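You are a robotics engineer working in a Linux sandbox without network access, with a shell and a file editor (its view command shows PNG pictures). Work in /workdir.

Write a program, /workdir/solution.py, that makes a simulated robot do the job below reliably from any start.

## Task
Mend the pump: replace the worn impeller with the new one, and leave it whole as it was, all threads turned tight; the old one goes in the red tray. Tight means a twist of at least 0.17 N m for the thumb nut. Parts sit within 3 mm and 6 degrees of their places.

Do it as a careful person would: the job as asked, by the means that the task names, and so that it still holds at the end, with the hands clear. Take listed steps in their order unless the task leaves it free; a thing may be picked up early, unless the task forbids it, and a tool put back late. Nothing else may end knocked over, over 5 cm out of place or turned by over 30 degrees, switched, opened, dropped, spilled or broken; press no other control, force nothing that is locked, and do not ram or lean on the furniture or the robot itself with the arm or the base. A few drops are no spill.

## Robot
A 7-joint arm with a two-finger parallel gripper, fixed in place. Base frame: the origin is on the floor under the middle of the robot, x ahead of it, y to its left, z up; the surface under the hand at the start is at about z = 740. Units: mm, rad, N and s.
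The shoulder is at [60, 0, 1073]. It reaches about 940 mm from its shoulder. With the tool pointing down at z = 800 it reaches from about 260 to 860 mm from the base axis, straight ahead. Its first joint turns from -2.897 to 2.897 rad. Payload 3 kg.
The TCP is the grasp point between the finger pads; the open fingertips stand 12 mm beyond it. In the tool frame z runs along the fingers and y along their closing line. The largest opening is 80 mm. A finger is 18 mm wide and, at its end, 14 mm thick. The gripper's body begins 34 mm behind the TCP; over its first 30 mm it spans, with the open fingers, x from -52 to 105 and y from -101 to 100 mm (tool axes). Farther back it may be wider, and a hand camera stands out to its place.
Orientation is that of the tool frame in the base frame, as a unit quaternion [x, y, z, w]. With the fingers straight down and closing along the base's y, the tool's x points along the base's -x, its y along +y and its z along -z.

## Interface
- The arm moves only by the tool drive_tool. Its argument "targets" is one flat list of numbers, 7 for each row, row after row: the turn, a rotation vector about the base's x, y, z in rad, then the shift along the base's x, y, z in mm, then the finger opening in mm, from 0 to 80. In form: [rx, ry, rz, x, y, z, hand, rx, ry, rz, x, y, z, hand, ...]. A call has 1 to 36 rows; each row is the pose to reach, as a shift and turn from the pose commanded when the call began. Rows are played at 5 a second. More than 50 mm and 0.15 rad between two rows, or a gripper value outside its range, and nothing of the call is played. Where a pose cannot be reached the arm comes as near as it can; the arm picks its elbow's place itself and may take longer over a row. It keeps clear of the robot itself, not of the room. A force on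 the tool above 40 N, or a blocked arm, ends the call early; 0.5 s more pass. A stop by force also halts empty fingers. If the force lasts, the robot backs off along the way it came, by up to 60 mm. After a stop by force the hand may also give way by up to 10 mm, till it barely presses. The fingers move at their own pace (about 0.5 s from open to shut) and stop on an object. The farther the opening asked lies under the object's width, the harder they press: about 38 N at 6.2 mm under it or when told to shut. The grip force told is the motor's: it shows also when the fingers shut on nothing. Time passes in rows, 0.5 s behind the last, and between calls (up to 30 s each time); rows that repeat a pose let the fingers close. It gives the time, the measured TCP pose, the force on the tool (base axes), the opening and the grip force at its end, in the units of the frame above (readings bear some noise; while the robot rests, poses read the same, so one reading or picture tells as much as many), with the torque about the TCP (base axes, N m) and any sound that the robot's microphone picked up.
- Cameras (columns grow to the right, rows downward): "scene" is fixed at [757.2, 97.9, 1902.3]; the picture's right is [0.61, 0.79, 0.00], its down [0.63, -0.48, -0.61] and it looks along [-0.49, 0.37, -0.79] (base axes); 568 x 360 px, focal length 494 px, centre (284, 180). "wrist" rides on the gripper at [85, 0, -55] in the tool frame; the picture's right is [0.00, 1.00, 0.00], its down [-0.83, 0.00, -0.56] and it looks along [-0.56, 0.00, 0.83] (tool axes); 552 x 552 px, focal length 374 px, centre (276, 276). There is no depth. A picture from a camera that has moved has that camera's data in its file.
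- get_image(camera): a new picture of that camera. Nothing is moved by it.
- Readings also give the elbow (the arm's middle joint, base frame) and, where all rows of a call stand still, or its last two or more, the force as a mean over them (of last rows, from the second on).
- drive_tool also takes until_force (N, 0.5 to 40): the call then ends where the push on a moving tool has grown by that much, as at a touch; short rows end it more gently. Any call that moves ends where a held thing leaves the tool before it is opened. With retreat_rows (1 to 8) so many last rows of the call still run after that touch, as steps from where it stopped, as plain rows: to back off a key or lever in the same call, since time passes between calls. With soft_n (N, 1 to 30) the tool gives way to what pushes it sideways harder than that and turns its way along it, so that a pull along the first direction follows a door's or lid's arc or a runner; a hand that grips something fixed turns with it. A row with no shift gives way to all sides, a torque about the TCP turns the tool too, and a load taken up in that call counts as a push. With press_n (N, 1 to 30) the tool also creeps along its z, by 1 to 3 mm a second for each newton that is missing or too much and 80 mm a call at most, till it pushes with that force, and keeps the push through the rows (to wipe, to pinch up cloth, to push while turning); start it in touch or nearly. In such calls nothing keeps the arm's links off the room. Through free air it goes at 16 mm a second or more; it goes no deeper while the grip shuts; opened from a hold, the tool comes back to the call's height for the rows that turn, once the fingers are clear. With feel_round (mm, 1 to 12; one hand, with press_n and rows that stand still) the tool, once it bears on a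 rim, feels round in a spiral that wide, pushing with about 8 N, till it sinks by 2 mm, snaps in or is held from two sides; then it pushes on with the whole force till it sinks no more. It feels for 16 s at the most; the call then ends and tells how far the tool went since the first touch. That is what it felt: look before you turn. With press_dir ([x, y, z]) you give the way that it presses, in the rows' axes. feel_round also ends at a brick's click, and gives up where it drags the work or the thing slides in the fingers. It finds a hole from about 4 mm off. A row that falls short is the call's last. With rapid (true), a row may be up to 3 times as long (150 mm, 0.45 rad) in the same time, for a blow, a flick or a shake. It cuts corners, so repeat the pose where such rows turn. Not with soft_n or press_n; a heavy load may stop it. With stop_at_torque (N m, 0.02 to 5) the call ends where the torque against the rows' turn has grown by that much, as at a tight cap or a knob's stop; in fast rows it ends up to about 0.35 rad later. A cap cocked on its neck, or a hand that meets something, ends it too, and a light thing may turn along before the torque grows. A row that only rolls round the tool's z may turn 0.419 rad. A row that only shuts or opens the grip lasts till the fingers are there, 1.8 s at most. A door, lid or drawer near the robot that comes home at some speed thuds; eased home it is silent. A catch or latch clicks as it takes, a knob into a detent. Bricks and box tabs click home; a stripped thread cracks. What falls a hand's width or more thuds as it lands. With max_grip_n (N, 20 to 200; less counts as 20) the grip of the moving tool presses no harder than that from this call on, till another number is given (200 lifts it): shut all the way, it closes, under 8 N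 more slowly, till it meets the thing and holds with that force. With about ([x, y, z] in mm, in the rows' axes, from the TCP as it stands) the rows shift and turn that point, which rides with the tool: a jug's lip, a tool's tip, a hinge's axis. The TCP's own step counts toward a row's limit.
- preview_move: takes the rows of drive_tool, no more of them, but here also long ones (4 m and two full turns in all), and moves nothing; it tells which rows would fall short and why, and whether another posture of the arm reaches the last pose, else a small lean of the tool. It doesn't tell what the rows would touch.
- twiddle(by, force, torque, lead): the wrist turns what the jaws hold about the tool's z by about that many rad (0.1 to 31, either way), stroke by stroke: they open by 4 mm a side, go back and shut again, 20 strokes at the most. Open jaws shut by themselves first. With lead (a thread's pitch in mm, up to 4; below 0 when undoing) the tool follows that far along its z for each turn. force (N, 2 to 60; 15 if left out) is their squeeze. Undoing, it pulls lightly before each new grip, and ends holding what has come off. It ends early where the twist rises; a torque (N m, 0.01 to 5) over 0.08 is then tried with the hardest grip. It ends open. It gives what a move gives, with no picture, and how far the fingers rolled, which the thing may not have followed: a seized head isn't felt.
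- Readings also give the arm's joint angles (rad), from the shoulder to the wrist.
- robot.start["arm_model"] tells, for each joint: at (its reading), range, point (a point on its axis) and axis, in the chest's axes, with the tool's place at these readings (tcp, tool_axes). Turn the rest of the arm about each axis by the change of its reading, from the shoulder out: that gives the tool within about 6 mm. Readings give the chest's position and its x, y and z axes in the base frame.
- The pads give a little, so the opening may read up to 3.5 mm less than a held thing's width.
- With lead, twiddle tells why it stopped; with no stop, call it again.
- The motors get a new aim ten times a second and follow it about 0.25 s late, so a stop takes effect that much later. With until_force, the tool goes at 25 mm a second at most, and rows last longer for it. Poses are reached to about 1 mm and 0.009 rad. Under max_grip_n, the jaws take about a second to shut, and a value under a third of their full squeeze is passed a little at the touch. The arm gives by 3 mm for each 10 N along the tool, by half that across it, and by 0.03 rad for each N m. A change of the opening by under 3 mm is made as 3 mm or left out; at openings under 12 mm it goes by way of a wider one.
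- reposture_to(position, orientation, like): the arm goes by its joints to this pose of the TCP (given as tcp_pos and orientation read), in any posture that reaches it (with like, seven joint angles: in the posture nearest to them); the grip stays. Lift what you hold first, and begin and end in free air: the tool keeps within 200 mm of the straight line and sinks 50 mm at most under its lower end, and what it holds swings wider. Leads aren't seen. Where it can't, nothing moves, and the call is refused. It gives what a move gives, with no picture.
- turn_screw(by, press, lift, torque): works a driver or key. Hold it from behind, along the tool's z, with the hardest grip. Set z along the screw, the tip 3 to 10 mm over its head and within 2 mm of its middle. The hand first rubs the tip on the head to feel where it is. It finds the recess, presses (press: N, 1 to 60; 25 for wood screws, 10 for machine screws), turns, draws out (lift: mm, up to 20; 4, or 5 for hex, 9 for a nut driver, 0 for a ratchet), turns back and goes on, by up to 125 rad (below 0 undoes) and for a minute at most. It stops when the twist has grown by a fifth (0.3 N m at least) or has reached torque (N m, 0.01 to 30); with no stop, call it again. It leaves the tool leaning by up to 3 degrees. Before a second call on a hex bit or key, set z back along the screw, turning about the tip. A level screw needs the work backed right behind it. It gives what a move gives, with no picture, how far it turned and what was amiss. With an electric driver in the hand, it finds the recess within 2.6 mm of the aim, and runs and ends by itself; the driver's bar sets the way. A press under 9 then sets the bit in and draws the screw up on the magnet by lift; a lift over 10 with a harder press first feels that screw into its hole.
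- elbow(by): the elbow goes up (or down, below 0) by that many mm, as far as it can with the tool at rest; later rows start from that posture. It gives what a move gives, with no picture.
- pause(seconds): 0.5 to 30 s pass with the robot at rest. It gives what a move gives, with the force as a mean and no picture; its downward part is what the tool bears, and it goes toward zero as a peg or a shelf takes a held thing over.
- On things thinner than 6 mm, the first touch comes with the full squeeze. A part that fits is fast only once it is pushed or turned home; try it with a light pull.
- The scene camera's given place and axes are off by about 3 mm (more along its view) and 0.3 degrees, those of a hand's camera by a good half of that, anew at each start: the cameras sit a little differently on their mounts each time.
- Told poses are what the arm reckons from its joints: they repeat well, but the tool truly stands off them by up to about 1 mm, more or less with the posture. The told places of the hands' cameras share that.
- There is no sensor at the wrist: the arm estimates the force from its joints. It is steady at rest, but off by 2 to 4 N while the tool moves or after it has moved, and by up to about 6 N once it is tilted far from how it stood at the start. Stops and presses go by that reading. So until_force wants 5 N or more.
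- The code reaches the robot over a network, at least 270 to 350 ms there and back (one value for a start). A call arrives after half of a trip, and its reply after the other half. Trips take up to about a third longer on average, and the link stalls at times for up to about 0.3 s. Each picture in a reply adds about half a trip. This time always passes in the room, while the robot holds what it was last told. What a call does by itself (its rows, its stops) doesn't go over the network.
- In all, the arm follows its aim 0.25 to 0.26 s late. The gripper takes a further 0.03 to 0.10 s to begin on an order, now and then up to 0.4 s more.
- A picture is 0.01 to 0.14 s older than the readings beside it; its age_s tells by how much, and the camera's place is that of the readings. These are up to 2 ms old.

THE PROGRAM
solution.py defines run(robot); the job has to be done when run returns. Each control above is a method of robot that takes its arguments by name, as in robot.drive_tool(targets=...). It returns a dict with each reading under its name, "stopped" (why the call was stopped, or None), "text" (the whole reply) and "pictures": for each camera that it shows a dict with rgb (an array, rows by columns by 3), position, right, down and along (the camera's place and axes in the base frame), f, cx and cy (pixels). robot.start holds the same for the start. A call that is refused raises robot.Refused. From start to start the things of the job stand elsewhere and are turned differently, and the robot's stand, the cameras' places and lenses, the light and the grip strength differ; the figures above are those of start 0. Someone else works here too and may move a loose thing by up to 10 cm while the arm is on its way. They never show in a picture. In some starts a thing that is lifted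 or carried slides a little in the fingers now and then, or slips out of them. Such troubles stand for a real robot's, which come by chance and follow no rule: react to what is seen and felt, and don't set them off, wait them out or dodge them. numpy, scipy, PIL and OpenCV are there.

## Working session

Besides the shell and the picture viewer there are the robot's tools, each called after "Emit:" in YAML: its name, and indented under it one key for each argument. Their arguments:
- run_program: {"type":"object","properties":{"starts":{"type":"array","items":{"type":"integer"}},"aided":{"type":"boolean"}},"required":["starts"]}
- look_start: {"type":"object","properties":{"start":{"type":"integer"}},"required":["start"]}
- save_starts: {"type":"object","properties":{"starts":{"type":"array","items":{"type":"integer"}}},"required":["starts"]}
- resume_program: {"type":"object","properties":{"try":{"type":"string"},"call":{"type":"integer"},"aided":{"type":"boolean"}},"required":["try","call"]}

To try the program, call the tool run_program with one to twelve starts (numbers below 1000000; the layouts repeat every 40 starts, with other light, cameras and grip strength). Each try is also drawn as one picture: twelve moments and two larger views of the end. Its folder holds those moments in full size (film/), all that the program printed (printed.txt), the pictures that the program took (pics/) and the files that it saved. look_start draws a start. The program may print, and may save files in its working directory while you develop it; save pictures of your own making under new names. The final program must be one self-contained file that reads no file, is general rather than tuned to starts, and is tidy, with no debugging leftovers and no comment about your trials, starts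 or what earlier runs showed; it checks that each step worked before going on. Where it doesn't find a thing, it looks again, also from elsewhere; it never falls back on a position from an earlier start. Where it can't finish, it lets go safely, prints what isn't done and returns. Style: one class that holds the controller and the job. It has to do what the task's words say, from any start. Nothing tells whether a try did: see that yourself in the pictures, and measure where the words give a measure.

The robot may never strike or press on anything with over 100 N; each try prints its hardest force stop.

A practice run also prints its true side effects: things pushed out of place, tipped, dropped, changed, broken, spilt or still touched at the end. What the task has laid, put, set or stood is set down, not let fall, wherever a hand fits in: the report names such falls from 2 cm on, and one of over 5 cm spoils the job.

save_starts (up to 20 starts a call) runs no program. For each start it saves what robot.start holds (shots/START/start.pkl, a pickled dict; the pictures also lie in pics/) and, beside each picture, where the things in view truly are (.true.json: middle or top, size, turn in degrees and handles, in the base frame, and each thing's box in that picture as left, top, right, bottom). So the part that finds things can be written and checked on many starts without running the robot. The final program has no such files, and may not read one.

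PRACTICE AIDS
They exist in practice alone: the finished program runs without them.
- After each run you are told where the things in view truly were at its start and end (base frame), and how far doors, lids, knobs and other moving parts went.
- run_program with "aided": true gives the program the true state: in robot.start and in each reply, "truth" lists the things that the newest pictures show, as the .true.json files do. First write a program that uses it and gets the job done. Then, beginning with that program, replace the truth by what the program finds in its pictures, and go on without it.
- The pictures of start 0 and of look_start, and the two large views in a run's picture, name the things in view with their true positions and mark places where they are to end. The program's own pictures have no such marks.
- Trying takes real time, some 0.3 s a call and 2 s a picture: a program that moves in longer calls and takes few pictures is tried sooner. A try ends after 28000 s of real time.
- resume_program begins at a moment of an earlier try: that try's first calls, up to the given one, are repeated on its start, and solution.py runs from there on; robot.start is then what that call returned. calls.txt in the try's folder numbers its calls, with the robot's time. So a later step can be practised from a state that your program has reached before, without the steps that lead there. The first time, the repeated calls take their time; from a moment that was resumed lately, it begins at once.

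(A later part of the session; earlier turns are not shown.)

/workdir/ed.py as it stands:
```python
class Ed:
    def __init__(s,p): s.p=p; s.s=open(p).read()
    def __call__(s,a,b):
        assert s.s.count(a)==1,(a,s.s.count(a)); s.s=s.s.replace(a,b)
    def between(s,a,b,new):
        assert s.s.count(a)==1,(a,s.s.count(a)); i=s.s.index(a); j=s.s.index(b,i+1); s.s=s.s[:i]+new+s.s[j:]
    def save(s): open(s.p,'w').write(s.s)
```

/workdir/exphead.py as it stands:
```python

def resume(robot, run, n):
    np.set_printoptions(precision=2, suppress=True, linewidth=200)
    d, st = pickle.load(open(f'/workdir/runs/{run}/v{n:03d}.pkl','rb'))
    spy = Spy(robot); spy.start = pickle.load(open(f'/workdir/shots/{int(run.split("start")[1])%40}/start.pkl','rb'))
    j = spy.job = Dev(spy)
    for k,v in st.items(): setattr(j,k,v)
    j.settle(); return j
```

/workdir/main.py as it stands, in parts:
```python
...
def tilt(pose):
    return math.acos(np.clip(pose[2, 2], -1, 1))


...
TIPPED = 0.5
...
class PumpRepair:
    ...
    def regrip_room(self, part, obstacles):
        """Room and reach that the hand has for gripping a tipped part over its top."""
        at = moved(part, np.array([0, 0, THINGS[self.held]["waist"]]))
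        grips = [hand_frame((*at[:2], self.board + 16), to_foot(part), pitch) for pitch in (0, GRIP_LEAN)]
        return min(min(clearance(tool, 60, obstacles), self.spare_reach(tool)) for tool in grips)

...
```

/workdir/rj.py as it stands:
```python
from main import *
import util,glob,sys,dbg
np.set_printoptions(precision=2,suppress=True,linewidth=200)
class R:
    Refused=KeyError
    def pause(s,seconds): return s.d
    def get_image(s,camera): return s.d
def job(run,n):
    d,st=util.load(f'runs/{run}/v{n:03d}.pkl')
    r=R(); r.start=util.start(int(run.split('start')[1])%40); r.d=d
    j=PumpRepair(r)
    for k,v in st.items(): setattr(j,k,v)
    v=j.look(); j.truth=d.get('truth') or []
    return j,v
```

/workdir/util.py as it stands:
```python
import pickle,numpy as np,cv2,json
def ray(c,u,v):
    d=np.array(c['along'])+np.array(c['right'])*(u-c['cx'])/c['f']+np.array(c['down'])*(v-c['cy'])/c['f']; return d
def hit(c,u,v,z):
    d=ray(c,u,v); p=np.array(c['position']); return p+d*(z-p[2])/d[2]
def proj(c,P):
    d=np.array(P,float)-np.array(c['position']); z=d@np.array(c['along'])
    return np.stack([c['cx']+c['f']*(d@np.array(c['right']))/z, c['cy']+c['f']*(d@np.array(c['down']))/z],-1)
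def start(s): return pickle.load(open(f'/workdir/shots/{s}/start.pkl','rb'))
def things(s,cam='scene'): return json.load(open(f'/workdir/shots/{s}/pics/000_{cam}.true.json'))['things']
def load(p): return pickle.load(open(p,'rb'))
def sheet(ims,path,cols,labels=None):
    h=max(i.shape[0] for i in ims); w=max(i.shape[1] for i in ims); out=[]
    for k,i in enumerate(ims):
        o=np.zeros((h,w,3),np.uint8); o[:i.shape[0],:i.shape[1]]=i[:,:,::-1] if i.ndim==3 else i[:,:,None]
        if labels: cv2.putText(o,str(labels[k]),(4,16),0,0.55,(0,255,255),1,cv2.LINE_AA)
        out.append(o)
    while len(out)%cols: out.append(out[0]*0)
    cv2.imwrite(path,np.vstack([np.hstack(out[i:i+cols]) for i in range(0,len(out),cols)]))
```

```bash
cd /workdir && sed -n 860,1280p main.py
```

```text
    def free_places(self, name, leaning=False):
        """Places on the board, the best first: bare, near the pump, and leaving the hand room at everything."""
        points, room = self.room
        size, radius = THINGS[name]["size"], self.radius(points.T)
        taken = {other: pose[:2, 3] for other, pose in self.loose.items() if other != name}
        if name != "housing" and "housing" in self.fitted:
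            taken["housing"] = self.free_places("housing")[0]
        margins = [room - min(size, 35) - 10, np.minimum(780 - radius, radius - 420)]
        margins += [np.linalg.norm(points - at, axis=1) - size - THINGS[other]["size"] - 12
                    for other, at in taken.items()]
        if leaning:
            behind = self.bearing(taken["pump"]) - self.bearing(points.T)
            margins.append(np.where((FOREARM_SWEEP[0] < behind) & (behind < FOREARM_SWEEP[1]), -1000, 1000))
        lack, crowding = (np.maximum(wanted - np.array(margins), 0).sum(0) for wanted in (0, 45))
        cost = np.linalg.norm(points - taken["pump"], axis=1) + 0.3 * abs(radius - 620) + 100 * lack + 3 * crowding
        order = cost.argsort()
        return points[order[lack[order] < lack[order[0]] + 4]]

    def rule_out(self, at):
        """Count the board as no longer bare round a place."""
        points, room = self.room
        self.room = points, np.minimum(room, np.linalg.norm(points - at[:2], axis=1) - 25)

    # ---- handling parts

    def span(self, name):
        """Opening with which the fingers pass round a part."""
        thing = THINGS[name]
        return min(80, 2 * thing["size"] + 16) if tilt(self.place_of(name)) > TIPPED else thing["width"] + 16

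    def upright_grips(self, name):
        pose = self.place_of(name)
        at = moved(pose, np.array([0, 0, THINGS[name]["grip"]]))
        liked = heading(pose if name == "housing" else self.loose["pump"])
        if name in self.loose and name != "housing":
            liked = self.bearing(at)
        options = [(hand_frame(at, liked + turn, pitch), abs(turn) + 8 * abs(pitch))
                   for turn in np.arange(-20, 21) * math.pi / 20 for pitch in (0, 0.1, 0.2, 0.3, 0.42, -0.25)]
        return [(tool, cost + 30 * max(0, abs(tool[:3, 1] @ pose[:3, 2]) - 0.03)) for tool, cost in options]

    def lying_grips(self, name):
        """Grips on a tipped part: best across it and leaning over its top, so that the hand can turn it far."""
        pose = self.loose[name]
        points = moved(pose, cloud(THINGS[name]["solids"]))
        at, middle = moved(pose, np.array([0, 0, THINGS[name]["waist"]])), (points.min(0) + points.max(0)) / 2
        options = [(hand_frame(at, to_foot(pose) + math.pi), 10)]
        options += [(hand_frame(middle, to_foot(pose) + turn, pitch), 20 + pitch)  # by its two ends
                    for turn in (-math.pi / 2, math.pi / 2) for pitch in (0, 0.2, GRIP_LEAN)]
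        for yaw in np.arange(20) * math.pi / 10 if pose[2, 2] < -0.97 else [to_foot(pose)]:
            roll = self.split(hand_frame(at, yaw))[6] - self.bearing(at)
            options += [(hand_frame(at, yaw, pitch), 5 - 10 * pitch + 0.1 * abs(roll - LEANING_ROLL))
                        for pitch in (0, 0.15, 0.3, GRIP_LEAN) if roll > ROLL_RANGE[0] + 2 * pitch]
        options = [(tool @ frame((0, 0, 4 - FINGERTIP)), cost) for tool, cost in options]
        floor = points[:, 2].min()
        return [(raised(tool, max(0, floor + 1.5 - lowest(tool, HAND_CORNERS))), cost) for tool, cost in options]

    def hand_for(self, name):
        """Tool pose for gripping a part."""
        grips = self.lying_grips if tilt(self.place_of(name)) > TIPPED else self.upright_grips
        return self.best_hand(grips(name), self.span(name), name)

    def comes_free(self):
        """Whether a light pull raises the held part. The force is judged at rest, between short steps."""
        before = self.reading["ft_force"][2]
        for _ in range(4):
            self.move(raised(self.tool, 1.5), pace=1)
            if before - self.reading["ft_force"][2] > 7:
                return False
        return True

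    def pick(self, name):
        """Grip a part wherever and however it rests, and lift it clear."""
        thing, seated = THINGS[name], name in self.fitted
        if seated:
            view = self.hover("pump", lambda: raised(self.hand_for(name), 40), self.span(name))
            if not self.see_on_pump(view, name, self.height_of(name)):
                self.find_on_pump(name, self.height_of(name))
            if name in NUTS and self.height_of(name) < THREAD_LENGTH - 2:
                raise RuntimeError(f"the {name} is still on its thread")
        else:
            if name in self.doubtful:
                self.hunt(name, self.loose[name][:2, 3])
            self.doubtful.add(name)
            far = self.hover(name, lambda: raised(self.hand_for(name), 120), self.span(name))
            near = self.hover(name, lambda: raised(self.hand_for(name), 32), self.span(name))
            pose = self.match([far, near], name, self.loose[name], ANY_LEVEL)[0]
            self.loose[name] = self.loose[name] if pose is None else pose
        pose, hand = self.place_of(name), self.hand_for(name)
        self.travel(raised(hand, min(self.tool[2, 3] - hand[2, 3], 25)), self.span(name))
        self.handled.add(name)
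        if self.move(hand, pace=5, until_force=10) and self.tool[2, 3] > hand[2, 3] + 3:
            raise RuntimeError(f"the fingers met something over the {name}")
        self.set_fingers(0, max_grip_n=45)
        least, most = (thing["width"] - 5, thing["width"] + 3) if tilt(pose) < TIPPED else (9, self.span(name) - 8)
        if not least < self.reading["width"] < most:
            raise RuntimeError(f"the fingers didn't close on the {name}")
        lift = thing["free"] + 5 - self.height_of(name) if seated else 15
        self.held, self.grasp, self.held_width = name, inverse(hand) @ pose, self.reading["width"]
        self.fitted.pop(name, None)
        self.loose.pop(name, None)
        self.doubtful.discard(name)
        stuck = seated and not self.comes_free()
        if not stuck:
            self.move(raised(hand, lift), pace=10)
        if not stuck and tilt(pose) < TIPPED:
            view = self.look()
            self.check_grasp(view)
            stuck = seated and name in NUTS and self.match([view], "pump", self.loose["pump"], ON_FLOOR)[0] is None
        if stuck:
            self.move(hand, pace=3, until_force=15)
            self.let_go()
            self.fitted[name] = inverse(self.loose["pump"]) @ self.loose.pop(name)
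            raise RuntimeError(f"the {name} doesn't come off")

    def resting_hands(self, at, lean):
        """Tool poses that rest the held part at a place: leaning back if it is held over its top, else upright."""
        points = cloud(THINGS[self.held]["solids"])
        if self.grasp[0, 2] > -0.1 and abs(self.grasp[1, 2]) < 0.5:
            ways = [(LEANING_ROLL, pitch) for pitch in np.linspace(-lean, 0, 16)]
        else:
            ways = [(roll, 0) for roll in (LEANING_ROLL - math.pi, -0.65, 2.35, 3.15)]
        for roll, pitch in ways:
            tool = hand_frame((0, 0, 0), self.bearing(at) + roll, pitch)
            part = tool @ self.grasp
            tool = frame((*(at - moved(part, points.mean(0))[:2]), self.board - lowest(part, points))) @ tool
            if lowest(tool, HAND_CORNERS) > self.board + 1:
                yield tool

    def regrip_room(self, part, obstacles):
        """Room and reach that the hand has for gripping a tipped part over its top."""
        at = moved(part, np.array([0, 0, THINGS[self.held]["waist"]]))
        grips = [hand_frame((*at[:2], self.board + 16), to_foot(part), pitch) for pitch in (0, GRIP_LEAN)]
        return min(min(clearance(tool, 60, obstacles), self.spare_reach(tool)) for tool in grips)

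    def hand_to_turn_up(self, lean):
        """Tool pose that puts the held part down as near to upright as may be, or else ready for the next turn."""
        name, options = self.held, []
        obstacles, places = cloud(self.surroundings(name)), self.free_places(name, leaning=True)
        for rank, at in enumerate(places[::1 + len(places) // 50]):
            used = sum(math.dist(at, other) < 35 for other in self.turned_at)
            cost = 0.08 * rank + 3 * used + 30 * max(0, self.bearing(at) - NEAR_MAST)
            for tool in self.resting_hands(at, lean):
                part = tool @ self.grasp
                unfinished = 10 + 0.5 * max(0, 20 - self.regrip_room(part, obstacles)) if tilt(part) > TIPPED else 0
                options.append((tool, cost + 10 * tilt(part) + unfinished))
        return self.best_hand(options, min(80, 2 * THINGS[name]["size"] + 22), name)

    def touch_down(self, hand, over):
        """Lower the held part from that far over a tool pose till it rests. A place that fails isn't used again."""
        try:
            self.travel(raised(hand, over))
            if not self.move(raised(hand, -8), pace=1, until_force=5) or self.tool[2, 3] > hand[2, 3] + 8:
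                raise RuntimeError(f"the {self.held} didn't touch down at the height of its place")
        except RuntimeError:
            self.rule_out((hand @ self.grasp)[:3, 3])
            raise

    def turn_up(self, lean):
        name = self.held
        self.touch_down(self.hand_to_turn_up(lean), 25)
        self.turned_at.append(self.place_of(name)[:2, 3])
        self.let_go(min(80, 2 * THINGS[name]["size"] + 22))
        self.doubtful.add(name)
        self.straighten()

    def take(self, name):
        """Get a part into the fingers upright, standing it up first if it has tipped over."""
        for _ in range(6):
            if self.held != name:
                self.pick(name)
            if self.grasp[2, 2] < -math.cos(0.85):
                return
            self.turn_up(FULL_LEAN)
        raise RuntimeError(f"the {name} doesn't stand up")

    def let_go(self, opening=None):
        """Open the fingers and draw back from the part, which then counts as loose."""
        name = self.held
        self.loose[name] = self.place_of(name)
        self.held = None
        self.set_fingers(opening or THINGS[name]["width"] + 12)
        self.move(raised(self.tool, 40), pace=20)

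    def hand_to_stand(self, at):
        """Tool pose that stands the held part at a point, leaning it only where the reach needs that."""
        outward = np.array([*unit(self.bearing(at) - math.pi / 2), 0])
        options = []
        for yaw in np.arange(40) * math.pi / 20:
            tool = frame(at, (0, 0, yaw)) @ inverse(self.grasp)
            turn = abs(wrap(self.split(tool)[6] - self.bearing(at)))
            options += [(frame(at, lean * outward) @ frame(np.negative(at)) @ tool, turn + 12 * lean)
                        for lean in (0, 0.1, 0.17, 0.24, 0.31)]
        return self.best_hand(options, THINGS[self.held]["width"] + 12, self.held)

    def stand(self, at):
        """Lower the held part till it touches, and let go."""
        name = self.held
        self.travel(raised(self.hand_to_stand(at), 22))
        self.check_grasp(self.look())
        self.touch_down(self.hand_to_stand(at), 10)
        self.let_go()
        if not self.spot(self.look(), name):
            raise RuntimeError(f"the {name} doesn't stand where it was put")

    def lay_aside(self, name):
        self.take(name)
        self.stand((*self.free_places(name)[0], self.board))

    def hand_to_fit(self, height):
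        """Tool pose that holds the held part at a height over its seat."""
        thing, pump = THINGS[self.held], self.loose["pump"]
        step = thing["turns"] or math.pi / 20
        tools = [spun(pump @ thing["seat"], yaw) @ inverse(self.grasp) for yaw in np.arange(0, math.tau - 0.01, step)]
        options = [(tool, abs(wrap(self.split(tool)[6] - heading(pump)))) for tool in tools]
        return raised(self.best_hand(options, thing["width"] + 12, self.held), height)

    def put_on(self, name, rest=0.0):
        """Bring a part to its seat, where it comes to rest that high, and see that it sits there."""
        if name in self.fitted and self.find_on_pump(name, self.height_of(name)) < rest + 2.5:
            return
        self.take(name)
        above = THINGS[name]["free"] + 7
        self.hover("pump", lambda: self.hand_to_fit(above))
        self.move(self.hand_to_fit(above - 3))
        home = self.hand_to_fit(rest)
        self.move(raised(home, -4), pace=3, until_force=6 if name in NUTS else 12)
        if name in NUTS and self.tool[2, 3] > home[2, 3] + 5:
            self.feel_for_stud()
        if self.tool[2, 3] > home[2, 3] + (5 if name in NUTS else 2):
            self.move(raised(home, above - rest), pace=8)
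            raise RuntimeError(f"the {name} caught on its way down")
        self.let_go()
        view = self.look()
        if not (self.spot(view, "pump") and self.see_on_pump(view, name, rest)):
            self.find_on_pump(name, rest)
        if self.height_of(name) > rest + 2.5:
            raise RuntimeError(f"the {name} sits too high")

    # ---- the thumb nuts

    def feel_for_stud(self):
        """Rub the held nut round on the tip of the stud till it sinks over it."""
        self.reading = self.robot.drive_tool(targets=[0.0] * 21, press_n=8, feel_round=3)
        self.tool = self.measured_tool()

    def nut_height(self, name):
        return self.find_on_pump(name, self.height_of(name))

    def hand_at_nut(self, name, roll):
        """Tool pose with the fingers round a nut, the hand turned by roll from its bearing."""
        at = raised(self.place_of(name), 17 - self.height_of(name))[:3, 3]
        return hand_frame(at, self.bearing(at) + roll)

    def reach_nut(self, name, roll):
        view = self.hover("pump", lambda: raised(self.hand_at_nut(name, roll), 33), 34)
        self.see_on_pump(view, name, self.height_of(name))
        if self.move(self.hand_at_nut(name, roll), pace=5, until_force=10):
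            raise RuntimeError(f"the fingers met something over the {name}")

    def turn_nut(self, name, angle, grips):
        """Turn a nut by an angle (above 0 undoes it) for each grip force given, regripping in between."""
        self.reach_nut(name, STROKE_START + (STROKE if angle < 0 else 0))
        rolls = np.linspace(0, angle, math.ceil(abs(angle) / 0.41) + 1)
        lead = angle / math.tau * THREAD_PITCH
        rows = [[0, 0, 0, 0, 0, 0, 15]] + [[0, 0, roll, 0, 0, lead, 15] for roll in (*rolls, angle)]
        rows += [[0, 0, roll, 0, 0, lead, 33] for roll in (angle, *rolls[::-1])] + [[0, 0, 0, 0, 0, 0, 33]]
        for grip in grips:
            self.drive(rows, self.tool, max_grip_n=grip)
            height = self.height_of(name)
            self.fitted[name] = raised(self.fitted[name], np.clip(height + lead, 0, THREAD_LENGTH) - height)

    def remove_nut(self, name):
        if name in self.fitted:
            self.draw_pump_near()
            turns = (THREAD_LENGTH + 0.6 - self.nut_height(name)) / THREAD_PITCH
            self.turn_nut(name, STROKE, [45] + [25] * max(1, math.ceil(turns * math.tau / STROKE) - 1))
        self.lay_aside(name)

    def start_nut(self, name):
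        """Set a nut on its stud and run it down to just short of the housing."""
        self.draw_pump_near()
        self.put_on(name, THREAD_LENGTH)
        height = self.height_of(name)
        for _ in range(4):
            strokes = int((min(height, THREAD_LENGTH) - 0.7) / THREAD_PITCH * math.tau / STROKE)
            if strokes < 1:
                return
            self.turn_nut(name, -STROKE, [20] * strokes)
            height = self.nut_height(name)
        raise RuntimeError(f"the {name} doesn't run down its thread")

    def twist_holds(self, name):
        """Whether the nut stands the twist that counts as tight without turning on."""
        self.reach_nut(name, 0.8)
        self.reading = self.robot.twiddle(by=3, force=40, torque=TIGHT, lead=THREAD_PITCH)
        self.tool = self.measured_tool()
        holds = "twist" in (self.reading["stopped"] or "")
        self.set_fingers(34)
        return holds

    def tighten(self):
        """Tighten the nuts by turns, so that the housing stays level, till the fingers slip on both."""
        self.draw_pump_near()
        for name in NUTS:
            if name not in self.fitted:
                self.start_nut(name)
        for name in NUTS[::-1] * 3:
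            self.turn_nut(name, -STROKE, [38])
        for name in NUTS:
            if self.nut_height(name) > 2.5 or not any(self.twist_holds(name) for _ in range(3)):
                raise RuntimeError(f"the {name} isn't tight")

    # ---- the job

    def carry_pump(self, goal):
        """Take the closed pump by its neck, lift it just clear and set it down at a pose close by."""
        self.hover("pump", lambda: self.over_pump(0, 160), 34)
        if self.move(self.over_pump(0, 116), pace=5, until_force=10):
            raise RuntimeError("the fingers met something over the pump")
        self.set_fingers(0, max_grip_n=200)
        pump, start = self.loose["pump"], self.tool
        way = frame((*goal[:2, 3], 0), (0, 0, heading(goal) - heading(pump))) @ frame((*-pump[:2, 3], 0))
        self.move(raised(start, 14), pace=2)
        self.move(way @ raised(start, 14), pace=3)
        self.move(way @ raised(start, -2), pace=2)
        self.loose["pump"] = way @ pump
        self.set_fingers(34)
        self.hover("pump", lambda: self.over_pump(0, 160))

    def draw_pump_near(self):
        """Bring the far nut within reach of an upright hand, if it isn't and a nut holds the housing down."""
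        if not any(name in self.fitted and self.height_of(name) < 3 for name in NUTS):
            return
        for _ in range(3):
            pump = self.loose["pump"]
            spare = min(self.spare_reach(self.over_pump(x, 150)) for x in (-STUD_X, STUD_X))
            if spare > 8:
                return
            self.carry_pump(frame((*(spare - 17) * unit(self.bearing(pump[:2, 3])), 0)) @ pump)
        raise RuntimeError("the pump stays out of reach")

    def put_pump_back(self):
        """Return the pump to its place, if it was drawn near or has crept along with the nuts."""
        self.hover("pump", lambda: self.over_pump(0, 160))
        for _ in range(3):
            pump = self.loose["pump"]
            if apart(pump, self.pump_home) < 12 and abs(wrap(heading(pump) - heading(self.pump_home))) < 0.1:
                return
            self.carry_pump(self.pump_home)
        raise RuntimeError("the pump isn't back in its place")

    def tray_place(self):
        centre = self.loose["tray"][:2, 3]
        nearer = np.clip(self.radius(centre) - 780, 0, 10)
        return (*(centre - nearer * unit(self.bearing(centre))), self.board + TRAY_FLOOR)

    def discard_worn(self):
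        name = "worn impeller"
        self.take(name)
        self.hover("tray", lambda: raised(self.hand_to_stand(self.tray_place()), 130))
        self.stand(self.tray_place())
        if (abs((inverse(self.loose["tray"]) @ self.loose[name])[:3, 3]) > (32, 26, 30)).any():
            raise RuntimeError("the worn impeller isn't in the tray")

    def withdraw(self):
        """Set down what is held, and lift the open hand clear."""
        self.recover()
        if self.held:
            self.turn_up(0)
        if "pump" in self.loose:
            self.travel(self.lookout(self.loose["pump"][:2, 3]))

    def recover(self):
        """After trouble: keep the part if it is still held, otherwise open the fingers, and rise."""
        self.settle()
        if self.held and self.lost_hold():
            name, self.held = self.held, None
            pose = self.tool @ self.grasp
            self.loose[name] = frame((*pose[:2, 3], self.board), (0, 0, heading(pose) - math.pi / 2))
            self.doubtful.add(name)
            if apart(pose, self.loose["pump"] @ THINGS[name]["seat"]) < 5:
                self.fitted[name] = raised(THINGS[name]["seat"], THREAD_LENGTH * (name in NUTS))
                del self.loose[name]
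        if not self.held:
            self.set_fingers(min(self.reading["width"] + 12 * (self.reading["finger_force"] > 3), 80))
        self.rise()
        self.straighten()

    def attempt(self, step, *arguments):
        for tried in range(15):
            try:
                if tried:
                    self.recover()
                step(*arguments)
                return True
            except (RuntimeError, self.robot.Refused) as trouble:
                print(f"{self.reading['time_s']:.0f} s: {trouble}")
        return False

    def run(self):
        steps = [("find the pump", self.find_pump),
                 ("find the tray and the new impeller", self.survey),
                 *[(f"take off the {name}", self.remove_nut, name) for name in NUTS],
                 ("take off the housing", self.lay_aside, "housing"),
                 ("put the worn impeller in the tray", self.discard_worn),
                 ("fit the new impeller", self.put_on, "new impeller"),
                 ("fit the housing", self.put_on, "housing"),
                 *[(f"screw on the {name}", self.start_nut, name) for name in NUTS],
                 ("tighten the nuts", self.tighten),
                 ("put the pump back", self.put_pump_back)]
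        while steps and self.attempt(*steps[0][1:]):
            steps.pop(0)
        self.attempt(self.withdraw)
        print("Not done: " + "; ".join(step[0] for step in steps) if steps else "The pump is mended.")


def run(robot):
    PumpRepair(robot).run()
```

```bash
cd /workdir && cp main.py main_059.py && python - <<'E'
from ed import Ed
r=Ed('main.py')
r("TIPPED = 0.5\n","TIPPED, OVERTURNED = 0.5, 1.85  # tilts beyond which a part falls on its side, and on its top\n")
r("""                unfinished = 10 + 0.5 * max(0, 20 - self.regrip_room(part, obstacles)) if tilt(part) > TIPPED else 0
                options.append((tool, cost + 10 * tilt(part) + unfinished))
""","""                unfinished = 10 + 0.5 * max(0, 20 - self.regrip_room(part, obstacles)) if tilt(part) > TIPPED else 0
                options.append((tool, cost + 10 * tilt(part) + unfinished + 20 * (tilt(part) > OVERTURNED)))
""")
r.save()
E
awk 'length>120' main.py; time OMP_NUM_THREADS=1 python ev13.py v; cat exp11.py; cat mk.sh
```

```text
('housing', 1) 28
('housing', 2) 42
('left nut', 1) 16
('left nut', 2) 52
('left nut', 3) 2
('new impeller', 1) 14
('new impeller', 2) 44
('new impeller', 3) 12
def lay_on_side(j,name):
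    def grips(name):
        at=moved(j.place_of(name),np.array([0,0,THINGS[name]['grip']]))
        o=[(hand_frame(at,j.bearing(at)+t,0.43),abs(t-1.7)) for t in np.arange(-0.9,3,0.2)]
        return [(raised(t,max(0,j.board+1.5-lowest(t,HAND_CORNERS))),c) for t,c in o]
    j.upright_grips=grips; j.take(name); del j.upright_grips
    points=cloud(THINGS[name]['solids']); options=[]
    for rank,at in enumerate(j.free_places(name,True)[::15]):
        tool=hand_frame((0,0,0),j.bearing(at)+1.7,-1.05); part=tool@j.grasp
        tool=frame((*(at-moved(part,points.mean(0))[:2]),j.board-lowest(part,points)))@tool
        options.append((raised(tool,max(0,j.board+1.5-lowest(tool,HAND_CORNERS))),0.1*rank))
    hand=j.best_hand(options,48,name); j.travel(raised(hand,25)); j.move(hand,pace=2,until_force=6)
    j.let_go(48); j.doubtful.add(name); j.straighten()
def run(robot):
    j = resume(robot, RUN, N); j.pump_home=j.loose['pump']; j.opening=j.reading['width']
    for name,mode in (('left nut','ends'),('right nut','back'),('left nut',None)):
        j.log('KNOCK',name)
        try: lay_on_side(j,name)
        except RuntimeError as e: print('knock',name,e); j.recover()
        n0=len(j.turned_at)
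        def grips(nm):
            o=PumpRepair.lying_grips(j,nm)
            if len(j.turned_at)>n0 or not mode: return o
            return [(t,c-25 if (mode=='ends' and c>=20) or (mode=='back' and c==10) else c) for t,c in o]
        j.lying_grips=grips; t0=j.reading['time_s']
        ok=j.attempt(j.lay_aside,name); print(name,mode,'turns',len(j.turned_at)-n0,'took',round(j.reading['time_s']-t0),ok)
    j.attempt(j.withdraw)
#!/bin/bash
cat main.py devtail.py exphead.py $1 > solution.py; echo "RUN,N='$2',$3" >> solution.py
real	2m57.095s
user	5m44.169s
sys	0m0.846s
```

```bash
cd /workdir && ./mk.sh exp11.py 044_start228 24
```

```text
(no output)
```

Emit:
resume_program:
  try: "044_start228"
  call: 130
  aided: true

```text
start 228: the program ran to its end; ended at 1008 s after 354 calls; force stops 0; side effects: none; picture: runs/060_start228/film.png
truly, at the start (base frame, mm): pump motor middle [637.0, 12.0, 806.0], turned -108.0 degrees; pump seal middle [637.0, 12.0, 808.0], turned -108.0 degrees; new impeller middle [568.0, -175.0, 761.0], turned -119.0 degrees; pump housing middle [625.0, 16.0, 839.0], turned -108.0 degrees; thumb nut middle [651.0, 58.0, 856.0], turned -108.0 degrees; thumb nut middle [622.0, -34.0, 856.0], turned -108.0 degrees; red tray top [629.0, -286.0, 753.0], turned 179.0 degrees; tray middle [629.0, -286.0, 760.0], turned -91.0 degrees; drain pump board middle [692.0, -17.0, 744.0], turned -91.0 degrees
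truly, at the end (base frame, mm): pump motor middle [636.0, 13.0, 806.0], turned -107.0 degrees; pump seal middle [636.0, 13.0, 808.0], turned -107.0 degrees; new impeller middle [568.0, -175.0, 761.0], turned -119.0 degrees; pump housing middle [627.0, 225.0, 777.0], turned -71.0 degrees; thumb nut middle [673.0, -159.0, 756.0], turned 106.0 degrees; thumb nut middle [745.0, 147.0, 756.0], turned 178.0 degrees; worn impeller middle [636.0, 13.0, 829.0], turned -107.0 degrees; red tray top [629.0, -286.0, 753.0], turned 179.0 degrees; drain pump board middle [692.0, -17.0, 744.0], turned -91.0 degrees
left nut ends turns 3 took 220 True
right nut back turns 2 took 192 True
left nut None turns 2 took 167 True
```

```bash
cd /workdir && cp main.py solution.py && cp main.py main_061.py && python -c "import solution; print('ok')" && awk 'length>120' solution.py && grep -n "open(\|pickle\|truth\|np.load" solution.py
```

```text
ok
```

Emit:
run_program:
  starts: [1030,1031,1032,1033,1034,1035,1036,1037,1038,1094,1098,1095]

```text
start 1030: the program ran to its end; ended at 862 s after 384 calls; force stops 0; side effects: none; picture: runs/061_start1030/film.png
truly, at the start (base frame, mm): pump motor middle [89.0, 620.0, 806.0], turned 31.0 degrees; pump seal middle [89.0, 620.0, 808.0], turned 31.0 degrees; new impeller middle [335.0, 538.0, 761.0], turned -19.0 degrees; pump housing middle [95.0, 609.0, 839.0], turned 31.0 degrees; thumb nut middle [48.0, 595.0, 856.0], turned 31.0 degrees; thumb nut middle [130.0, 644.0, 856.0], turned 31.0 degrees; red tray top [448.0, 608.0, 753.0], turned -94.0 degrees
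truly, at the end (base frame, mm): pump motor middle [91.0, 616.0, 806.0], turned 30.0 degrees; pump seal middle [91.0, 616.0, 808.0], turned 30.0 degrees; pump housing middle [97.0, 606.0, 839.0], turned 30.0 degrees; thumb nut middle [49.0, 592.0, 856.0], turned -121.0 degrees; thumb nut middle [132.0, 640.0, 856.0], turned -140.0 degrees; worn impeller middle [449.0, 609.0, 765.0], turned 6.0 degrees; red tray top [448.0, 608.0, 753.0], turned -94.0 degrees; drain pump board middle [183.0, 688.0, 744.0], turned -4.0 degrees
275 s: stopped in row 2: the held thing left the tool; the commanded pose is now the measured one
The pump is mended.

start 1031: the program ran to its end; ended at 789 s after 357 calls; force stops 0; side effects: none; picture: runs/061_start1031/film.png
truly, at the start (base frame, mm): pump motor middle [494.0, 539.0, 806.0], turned -16.0 degrees; pump seal middle [494.0, 539.0, 808.0], turned -16.0 degrees; new impeller middle [605.0, 290.0, 761.0], turned 160.0 degrees; pump housing middle [490.0, 527.0, 839.0], turned -16.0 degrees; thumb nut middle [448.0, 552.0, 856.0], turned -16.0 degrees; thumb nut middle [540.0, 526.0, 856.0], turned -16.0 degrees; red tray top [747.0, 287.0, 753.0], turned -99.0 degrees
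truly, at the end (base frame, mm): pump motor middle [493.0, 541.0, 806.0], turned -18.0 degrees; pump seal middle [493.0, 541.0, 808.0], turned -18.0 degrees; pump housing middle [489.0, 530.0, 839.0], turned -18.0 degrees; thumb nut middle [447.0, 556.0, 856.0], turned -69.0 degrees; thumb nut middle [539.0, 527.0, 856.0], turned 72.0 degrees; worn impeller middle [748.0, 289.0, 765.0], turned 24.0 degrees; red tray top [747.0, 287.0, 753.0], turned -99.0 degrees; drain pump board middle [594.0, 495.0, 744.0], turned -45.0 degrees
The pump is mended.

start 1032: the program ran to its end; ended at 823 s after 377 calls; force stops 0; side effects: none; picture: runs/061_start1032/film.png
truly, at the start (base frame, mm): pump motor middle [218.0, 662.0, 806.0], turned -47.0 degrees; pump seal middle [218.0, 662.0, 808.0], turned -47.0 degrees; new impeller middle [381.0, 674.0, 761.0], turned -85.0 degrees; pump housing middle [210.0, 654.0, 839.0], turned -47.0 degrees; thumb nut middle [186.0, 697.0, 856.0], turned -47.0 degrees; thumb nut middle [251.0, 627.0, 856.0], turned -47.0 degrees; red tray top [467.0, 664.0, 753.0], turned -93.0 degrees
truly, at the end (base frame, mm): pump motor middle [221.0, 662.0, 806.0], turned -49.0 degrees; pump seal middle [221.0, 662.0, 808.0], turned -49.0 degrees; pump housing middle [212.0, 654.0, 839.0], turned -49.0 degrees; thumb nut middle [190.0, 698.0, 856.0], turned -109.0 degrees; thumb nut middle [252.0, 625.0, 856.0], turned 20.0 degrees; worn impeller middle [466.0, 664.0, 765.0], turned 18.0 degrees; red tray top [467.0, 664.0, 753.0], turned -93.0 degrees; drain pump board middle [200.0, 738.0, 744.0], turned -3.0 degrees
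276 s: stopped in row 4: the held thing left the tool; the commanded pose is now the measured one
The pump is mended.

start 1033: the program ran to its end; ended at 681 s after 272 calls; force stops 0; side effects: none; picture: runs/061_start1033/film.png
truly, at the start (base frame, mm): pump motor middle [479.0, -497.0, 806.0], turned -96.0 degrees; pump seal middle [479.0, -497.0, 808.0], turned -96.0 degrees; new impeller middle [183.0, -654.0, 761.0], turned 0.0 degrees; pump housing middle [467.0, -496.0, 839.0], turned -96.0 degrees; thumb nut middle [484.0, -449.0, 856.0], turned -96.0 degrees; thumb nut middle [474.0, -545.0, 856.0], turned -96.0 degrees; red tray top [274.0, -577.0, 753.0], turned 150.0 degrees; tray middle [274.0, -577.0, 760.0], turned -120.0 degrees; drain pump board middle [405.0, -607.0, 744.0], turned -135.0 degrees
truly, at the end (base frame, mm): pump motor middle [479.0, -497.0, 806.0], turned -94.0 degrees; pump seal middle [479.0, -497.0, 808.0], turned -94.0 degrees; new impeller middle [183.0, -654.0, 761.0], turned 0.0 degrees; pump housing middle [467.0, -496.0, 839.0], turned -94.0 degrees; thumb nut middle [623.0, -407.0, 756.0], turned 143.0 degrees; thumb nut middle [443.0, -598.0, 762.0], turned 143.0 degrees; red tray top [274.0, -577.0, 753.0], turned 150.0 degrees; tray middle [274.0, -577.0, 760.0], turned -120.0 degrees; drain pump board middle [405.0, -607.0, 744.0], turned -135.0 degrees
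278 s: stopped in row 16: the held thing left the tool; the commanded pose is now the measured one
299 s: the hand has no way to the right nut
328 s: the hand has no way to the right nut
355 s: the hand has no way to the right nut
383 s: the hand has no way to the right nut
412 s: the hand has no way to the right nut
439 s: the hand has no way to the right nut
479 s: the hand has no way to the right nut
505 s: the hand has no way to the right nut
532 s: the hand has no way to the right nut
558 s: the hand has no way to the right nut
589 s: the hand has no way to the right nut
616 s: the hand has no way to the right nut
643 s: the hand has no way to the right nut
669 s: the hand has no way to the right nut
Not done: take off the right nut; take off the housing; put the worn impeller in the tray; fit the new impeller; fit the housing; screw on the left nut; screw on the right nut; tighten the nuts; put the pump back

start 1034: the program ran to its end; ended at 774 s after 356 calls; force stops 0; side effects: none; picture: runs/061_start1034/film.png
truly, at the start (base frame, mm): pump motor middle [24.0, 729.0, 806.0], turned 34.0 degrees; pump seal middle [24.0, 729.0, 808.0], turned 34.0 degrees; new impeller middle [153.0, 596.0, 761.0], turned 8.0 degrees; pump housing middle [31.0, 719.0, 839.0], turned 34.0 degrees; thumb nut middle [-16.0, 702.0, 856.0], turned 34.0 degrees; thumb nut middle [63.0, 756.0, 856.0], turned 34.0 degrees; red tray top [261.0, 606.0, 753.0], turned -110.0 degrees; drain pump board middle [16.0, 685.0, 744.0], turned -2.0 degrees; tray middle [261.0, 606.0, 760.0], turned -20.0 degrees
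truly, at the end (base frame, mm): pump motor middle [23.0, 726.0, 806.0], turned 32.0 degrees; pump seal middle [23.0, 726.0, 808.0], turned 32.0 degrees; pump housing middle [29.0, 715.0, 839.0], turned 32.0 degrees; thumb nut middle [-18.0, 700.0, 856.0], turned -7.0 degrees; thumb nut middle [63.0, 751.0, 856.0], turned 133.0 degrees; worn impeller middle [261.0, 608.0, 765.0], turned 26.0 degrees; red tray top [261.0, 606.0, 753.0], turned -110.0 degrees; drain pump board middle [16.0, 685.0, 744.0], turned -2.0 degrees; tray middle [261.0, 606.0, 760.0], turned -20.0 degrees
The pump is mended.

start 1035: the program ran to its end; ended at 913 s after 434 calls; force stops 0; side effects: none; picture: runs/061_start1035/film.png
truly, at the start (base frame, mm): pump motor middle [69.0, 621.0, 806.0], turned 12.0 degrees; pump seal middle [69.0, 621.0, 808.0], turned 12.0 degrees; new impeller middle [263.0, 560.0, 761.0], turned -87.0 degrees; pump housing middle [72.0, 609.0, 839.0], turned 12.0 degrees; thumb nut middle [22.0, 611.0, 856.0], turned 12.0 degrees; thumb nut middle [116.0, 631.0, 856.0], turned 12.0 degrees; red tray top [384.0, 603.0, 753.0], turned -95.0 degrees; tray middle [384.0, 603.0, 760.0], turned -5.0 degrees; drain pump board middle [120.0, 686.0, 744.0], turned -5.0 degrees
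truly, at the end (base frame, mm): pump motor middle [72.0, 619.0, 806.0], turned 12.0 degrees; pump seal middle [72.0, 619.0, 808.0], turned 12.0 degrees; pump housing middle [75.0, 608.0, 839.0], turned 12.0 degrees; thumb nut middle [25.0, 609.0, 856.0], turned -123.0 degrees; thumb nut middle [119.0, 629.0, 856.0], turned 10.0 degrees; worn impeller middle [385.0, 605.0, 765.0], turned 18.0 degrees; red tray top [384.0, 603.0, 753.0], turned -95.0 degrees; drain pump board middle [121.0, 685.0, 744.0], turned -5.0 degrees
157 s: stopped in row 4: the held thing left the tool; the commanded pose is now the measured one
302 s: stopped in row 1: the held thing left the tool; the commanded pose is now the measured one
The pump is mended.

start 1036: the program ran to its end; ended at 856 s after 389 calls; force stops 0; side effects: none; picture: runs/061_start1036/film.png
truly, at the start (base frame, mm): pump motor middle [505.0, 598.0, 806.0], turned -56.0 degrees; pump seal middle [505.0, 598.0, 808.0], turned -56.0 degrees; new impeller middle [549.0, 443.0, 761.0], turned 134.0 degrees; pump housing middle [495.0, 591.0, 839.0], turned -56.0 degrees; thumb nut middle [478.0, 638.0, 856.0], turned -56.0 degrees; thumb nut middle [531.0, 558.0, 856.0], turned -56.0 degrees; red tray top [707.0, 368.0, 753.0], turned -135.0 degrees
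truly, at the end (base frame, mm): pump motor middle [504.0, 597.0, 806.0], turned -57.0 degrees; pump seal middle [504.0, 597.0, 808.0], turned -57.0 degrees; pump housing middle [493.0, 591.0, 839.0], turned -58.0 degrees; thumb nut middle [477.0, 637.0, 856.0], turned -3.0 degrees; thumb nut middle [530.0, 557.0, 856.0], turned 38.0 degrees; worn impeller middle [709.0, 368.0, 765.0], turned -17.0 degrees; red tray top [707.0, 368.0, 753.0], turned -135.0 degrees; drain pump board middle [559.0, 601.0, 744.0], turned -45.0 degrees; tray middle [707.0, 368.0, 760.0], turned -45.0 degrees
The pump is mended.

start 1037: the program ran to its end; ended at 888 s after 389 calls; force stops 0; side effects: none; picture: runs/061_start1037/film.png
truly, at the start (base frame, mm): pump motor middle [745.0, 28.0, 806.0], turned -89.0 degrees; pump seal middle [745.0, 28.0, 808.0], turned -89.0 degrees; new impeller middle [568.0, -70.0, 761.0], turned 10.0 degrees; pump housing middle [733.0, 28.0, 839.0], turned -89.0 degrees; thumb nut middle [744.0, 76.0, 856.0], turned -89.0 degrees; thumb nut middle [746.0, -20.0, 856.0], turned -89.0 degrees; red tray top [629.0, -167.0, 753.0], turned 115.0 degrees; tray middle [629.0, -167.0, 760.0], turned -155.0 degrees
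truly, at the end (base frame, mm): pump motor middle [739.0, 29.0, 806.0], turned -90.0 degrees; pump seal middle [740.0, 29.0, 808.0], turned -90.0 degrees; pump housing middle [727.0, 29.0, 839.0], turned -90.0 degrees; thumb nut middle [739.0, 77.0, 856.0], turned -42.0 degrees; thumb nut middle [740.0, -19.0, 856.0], turned -137.0 degrees; worn impeller middle [631.0, -167.0, 765.0], turned -81.0 degrees; red tray top [629.0, -167.0, 753.0], turned 115.0 degrees; drain pump board middle [689.0, 24.0, 744.0], turned -89.0 degrees; tray middle [629.0, -167.0, 760.0], turned -155.0 degrees
The pump is mended.

start 1038: the program ran to its end; ended at 808 s after 356 calls; force stops 0; side effects: none; picture: runs/061_start1038/film.png
truly, at the start (base frame, mm): pump motor middle [57.0, 683.0, 806.0], turned 41.0 degrees; pump seal middle [57.0, 683.0, 808.0], turned 41.0 degrees; new impeller middle [231.0, 553.0, 761.0], turned 64.0 degrees; pump housing middle [65.0, 674.0, 839.0], turned 41.0 degrees; thumb nut middle [20.0, 651.0, 856.0], turned 41.0 degrees; thumb nut middle [93.0, 715.0, 856.0], turned 41.0 degrees; red tray top [353.0, 603.0, 753.0], turned 107.0 degrees; tray middle [353.0, 603.0, 760.0], turned -163.0 degrees; drain pump board middle [159.0, 690.0, 744.0], turned 0.0 degrees
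truly, at the end (base frame, mm): pump motor middle [55.0, 684.0, 806.0], turned 40.0 degrees; pump seal middle [55.0, 684.0, 808.0], turned 40.0 degrees; pump housing middle [63.0, 675.0, 839.0], turned 40.0 degrees; thumb nut middle [18.0, 653.0, 856.0], turned -20.0 degrees; thumb nut middle [92.0, 715.0, 856.0], turned -146.0 degrees; worn impeller middle [354.0, 605.0, 765.0], turned 35.0 degrees; red tray top [353.0, 603.0, 753.0], turned 107.0 degrees; drain pump board middle [159.0, 690.0, 744.0], turned 0.0 degrees; tray middle [353.0, 603.0, 760.0], turned -163.0 degrees
The pump is mended.

start 1094: the program ran to its end; ended at 824 s after 380 calls; force stops 0; side effects: none; picture: runs/061_start1094/film.png
truly, at the start (base frame, mm): pump motor middle [535.0, 602.0, 806.0], turned 7.0 degrees; pump seal middle [535.0, 602.0, 808.0], turned 7.0 degrees; new impeller middle [451.0, 444.0, 761.0], turned 141.0 degrees; pump housing middle [537.0, 589.0, 839.0], turned 7.0 degrees; thumb nut middle [488.0, 596.0, 856.0], turned 7.0 degrees; thumb nut middle [583.0, 607.0, 856.0], turned 7.0 degrees; red tray top [616.0, 371.0, 753.0], turned -64.0 degrees
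truly, at the end (base frame, mm): pump motor middle [537.0, 599.0, 806.0], turned 6.0 degrees; pump seal middle [537.0, 599.0, 808.0], turned 6.0 degrees; pump housing middle [538.0, 587.0, 839.0], turned 6.0 degrees; thumb nut middle [489.0, 594.0, 856.0], turned 78.0 degrees; thumb nut middle [585.0, 604.0, 856.0], turned 107.0 degrees; worn impeller middle [617.0, 374.0, 765.0], turned 43.0 degrees; red tray top [617.0, 371.0, 753.0], turned -64.0 degrees; drain pump board middle [477.0, 565.0, 744.0], turned -44.0 degrees; tray middle [617.0, 371.0, 760.0], turned 26.0 degrees
The pump is mended.

start 1098: the program ran to its end; ended at 894 s after 398 calls; force stops 0; side effects: none; picture: runs/061_start1098/film.png
truly, at the start (base frame, mm): pump motor middle [840.0, -49.0, 806.0], turned -54.0 degrees; pump seal middle [840.0, -49.0, 808.0], turned -54.0 degrees; new impeller middle [688.0, 35.0, 761.0], turned 19.0 degrees; pump housing middle [830.0, -56.0, 839.0], turned -54.0 degrees; thumb nut middle [812.0, -10.0, 856.0], turned -54.0 degrees; thumb nut middle [868.0, -88.0, 856.0], turned -54.0 degrees; red tray top [714.0, -240.0, 753.0], turned 75.0 degrees; tray middle [714.0, -240.0, 760.0], turned 165.0 degrees
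truly, at the end (base frame, mm): pump motor middle [840.0, -50.0, 806.0], turned -55.0 degrees; pump seal middle [840.0, -50.0, 808.0], turned -55.0 degrees; pump housing middle [830.0, -57.0, 839.0], turned -54.0 degrees; thumb nut middle [812.0, -11.0, 856.0], turned -125.0 degrees; thumb nut middle [867.0, -89.0, 856.0], turned -109.0 degrees; worn impeller middle [715.0, -242.0, 765.0], turned -135.0 degrees; red tray top [714.0, -240.0, 753.0], turned 75.0 degrees; drain pump board middle [794.0, -48.0, 744.0], turned -92.0 degrees; tray middle [714.0, -240.0, 760.0], turned 165.0 degrees
The pump is mended.

start 1095: the program ran to its end; ended at 836 s after 380 calls; force stops 0; side effects: none; picture: runs/061_start1095/film.png
truly, at the start (base frame, mm): pump motor middle [98.0, 793.0, 806.0], turned 3.0 degrees; pump seal middle [98.0, 793.0, 808.0], turned 3.0 degrees; new impeller middle [379.0, 676.0, 761.0], turned -162.0 degrees; pump housing middle [99.0, 781.0, 839.0], turned 3.0 degrees; thumb nut middle [50.0, 790.0, 856.0], turned 3.0 degrees; thumb nut middle [146.0, 796.0, 856.0], turned 3.0 degrees; red tray top [188.0, 605.0, 753.0], turned 37.0 degrees
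truly, at the end (base frame, mm): pump motor middle [100.0, 791.0, 806.0], turned 3.0 degrees; pump seal middle [100.0, 791.0, 808.0], turned 3.0 degrees; pump housing middle [101.0, 780.0, 839.0], turned 3.0 degrees; thumb nut middle [52.0, 789.0, 856.0], turned 0.0 degrees; thumb nut middle [148.0, 794.0, 856.0], turned 99.0 degrees; worn impeller middle [189.0, 605.0, 765.0], turned 17.0 degrees; red tray top [188.0, 605.0, 753.0], turned 37.0 degrees; tray middle [188.0, 605.0, 760.0], turned 127.0 degrees; drain pump board middle [195.0, 745.0, 744.0], turned -3.0 degrees
The pump is mended.
```

View /workdir/runs/061_start1033/film.png

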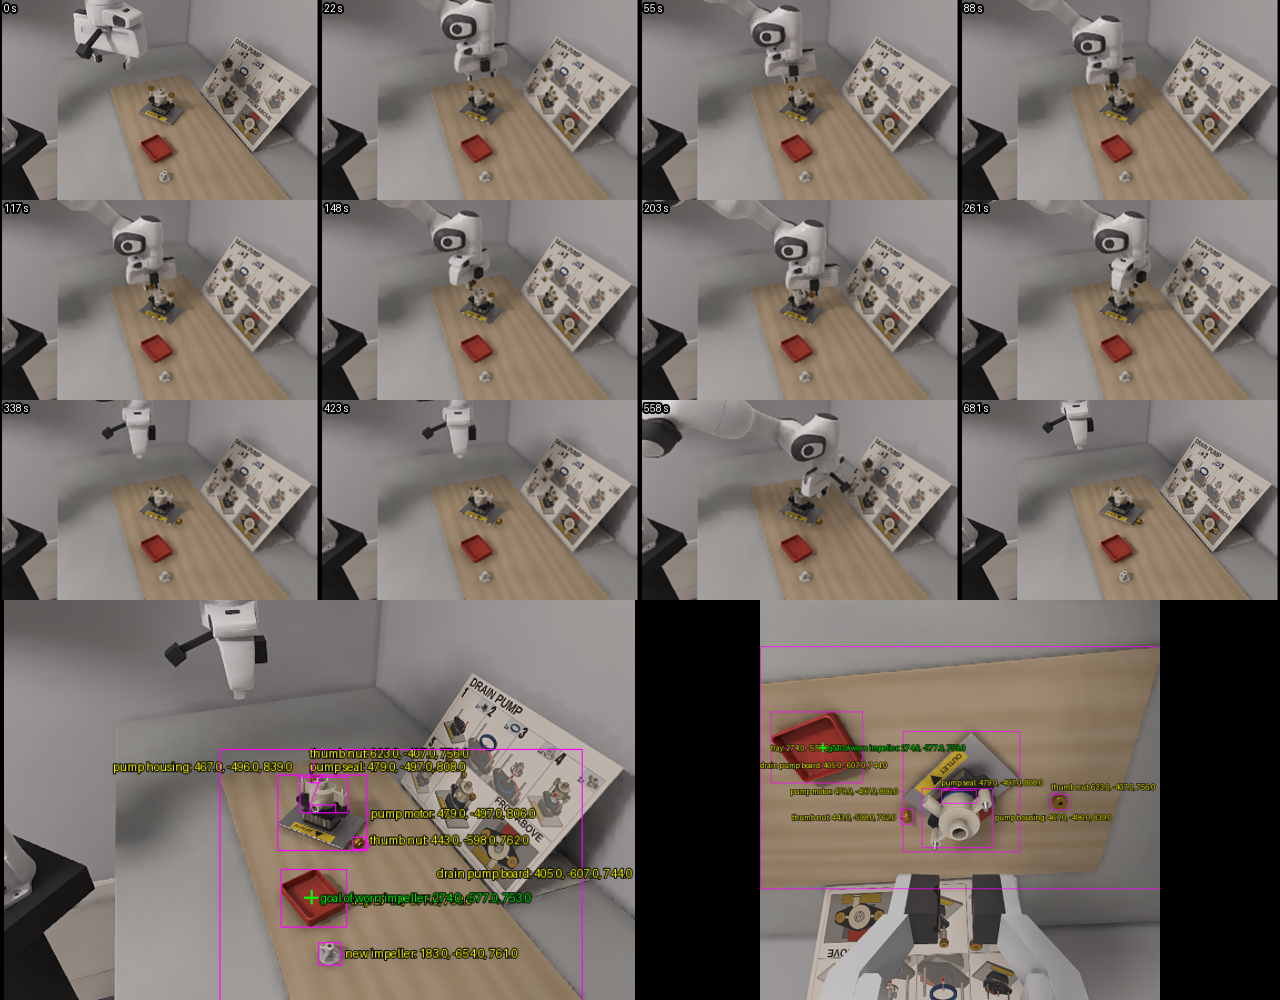

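```bash
cd /workdir && ls runs/061_start1033 runs/061_start1033/pics | head -80; cat pv.py; cat rj.py; sed -n 85,135p runs/061_start1033/calls.txt | cut -c1-200
```

```text
runs/061_start1033:
calls.txt
film
film.png
pics
printed.txt
solution.py

runs/061_start1033/pics:
000_scene.json
000_scene.png
000_wrist.json
000_wrist.png
003_wrist.json
003_wrist.png
007_wrist.json
007_wrist.png
011_wrist.json
011_wrist.png
015_wrist.json
015_wrist.png
019_wrist.json
019_wrist.png
029_wrist.json
029_wrist.png
033_wrist.json
033_wrist.png
036_wrist.json
036_wrist.png
040_wrist.json
040_wrist.png
044_wrist.json
044_wrist.png
069_wrist.json
069_wrist.png
081_wrist.json
081_wrist.png
087_wrist.json
087_wrist.png
094_wrist.json
094_wrist.png
098_wrist.json
098_wrist.png
102_wrist.json
102_wrist.png
122_wrist.json
122_wrist.png
133_wrist.json
133_wrist.png
141_wrist.json
141_wrist.png
144_wrist.json
144_wrist.png
148_wrist.json
148_wrist.png
153_wrist.json
153_wrist.png
157_wrist.json
157_wrist.png
160_wrist.json
160_wrist.png
166_wrist.json
166_wrist.png
169_wrist.json
169_wrist.png
172_wrist.json
172_wrist.png
178_wrist.json
178_wrist.png
181_wrist.json
181_wrist.png
185_wrist.json
185_wrist.png
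192_wrist.json
192_wrist.png
196_wrist.json
196_wrist.png
199_wrist.json
199_wrist.png
204_wrist.json
import sys,glob,json,cv2,numpy as np
from util import sheet
run,t0,t1,out=sys.argv[1],float(sys.argv[2]),float(sys.argv[3]),sys.argv[4]
T=[float(l.split()[1]) for l in open(f'runs/{run}/calls.txt') if 'get_image' in l]
C=[int(l.split()[0]) for l in open(f'runs/{run}/calls.txt') if 'get_image' in l]
F=sorted(glob.glob(f'runs/{run}/pics/*_wrist.png'))[1:]
print(len(T),len(F))
ims=[];lab=[]
for t,c,f in zip(T,C,F):
    if t0<=t<=t1:
        im=cv2.imread(f)[:,:,::-1]; j=json.load(open(f[:-3]+'json'))
        z=j['position'][2]
        crop=im[150:450,126:426] if z<960 else cv2.resize(im,(300,300),interpolation=cv2.INTER_AREA)
        ims.append(cv2.resize(crop,(250,250),interpolation=cv2.INTER_AREA)); lab.append(f'{t:.0f}s c{c} z{z:.0f}')
print(len(ims)); sheet(ims[:36],out,6,lab[:36])
from main import *
import util,glob,sys,dbg
np.set_printoptions(precision=2,suppress=True,linewidth=200)
class R:
    Refused=KeyError
    def pause(s,seconds): return s.d
    def get_image(s,camera): return s.d
def job(run,n):
    d,st=util.load(f'runs/{run}/v{n:03d}.pkl')
    r=R(); r.start=util.start(int(run.split('start')[1])%40); r.d=d
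    j=PumpRepair(r)
    for k,v in st.items(): setattr(j,k,v)
    v=j.look(); j.truth=d.get('truth') or []
    return j,v
85 225.1 s drive_tool
86 232.5 s drive_tool
87 239.9 s drive_tool
88 247.3 s drive_tool
89 254.8 s drive_tool
90 255.9 s drive_tool
91 258.0 s drive_tool
92 259.2 s pause
93 259.5 s get_image
94 261.0 s drive_tool
95 262.8 s drive_tool
96 264.1 s drive_tool
97 265.5 s drive_tool
98 266.9 s drive_tool
99 268.3 s drive_tool
100 269.7 s drive_tool
101 271.0 s drive_tool
102 272.3 s pause
103 272.5 s get_image
104 273.9 s drive_tool
105 277.7 s drive_tool
106 279.0 s pause
107 280.2 s drive_tool
108 282.2 s drive_tool
109 283.5 s pause
110 283.8 s get_image
111 289.5 s drive_tool
112 290.8 s pause
113 291.1 s get_image
114 298.1 s drive_tool
115 299.4 s pause
116 299.8 s get_image
117 304.0 s pause
118 305.2 s drive_tool
119 309.7 s drive_tool
120 311.0 s pause
121 311.3 s get_image
122 317.8 s drive_tool
123 319.1 s pause
124 319.4 s get_image
125 327.0 s drive_tool
126 328.3 s pause
127 328.6 s get_image
128 332.7 s pause
129 333.9 s drive_tool
130 338.2 s drive_tool
131 339.6 s pause
132 339.9 s get_image
133 345.5 s drive_tool
134 346.8 s pause
135 347.1 s get_image
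```

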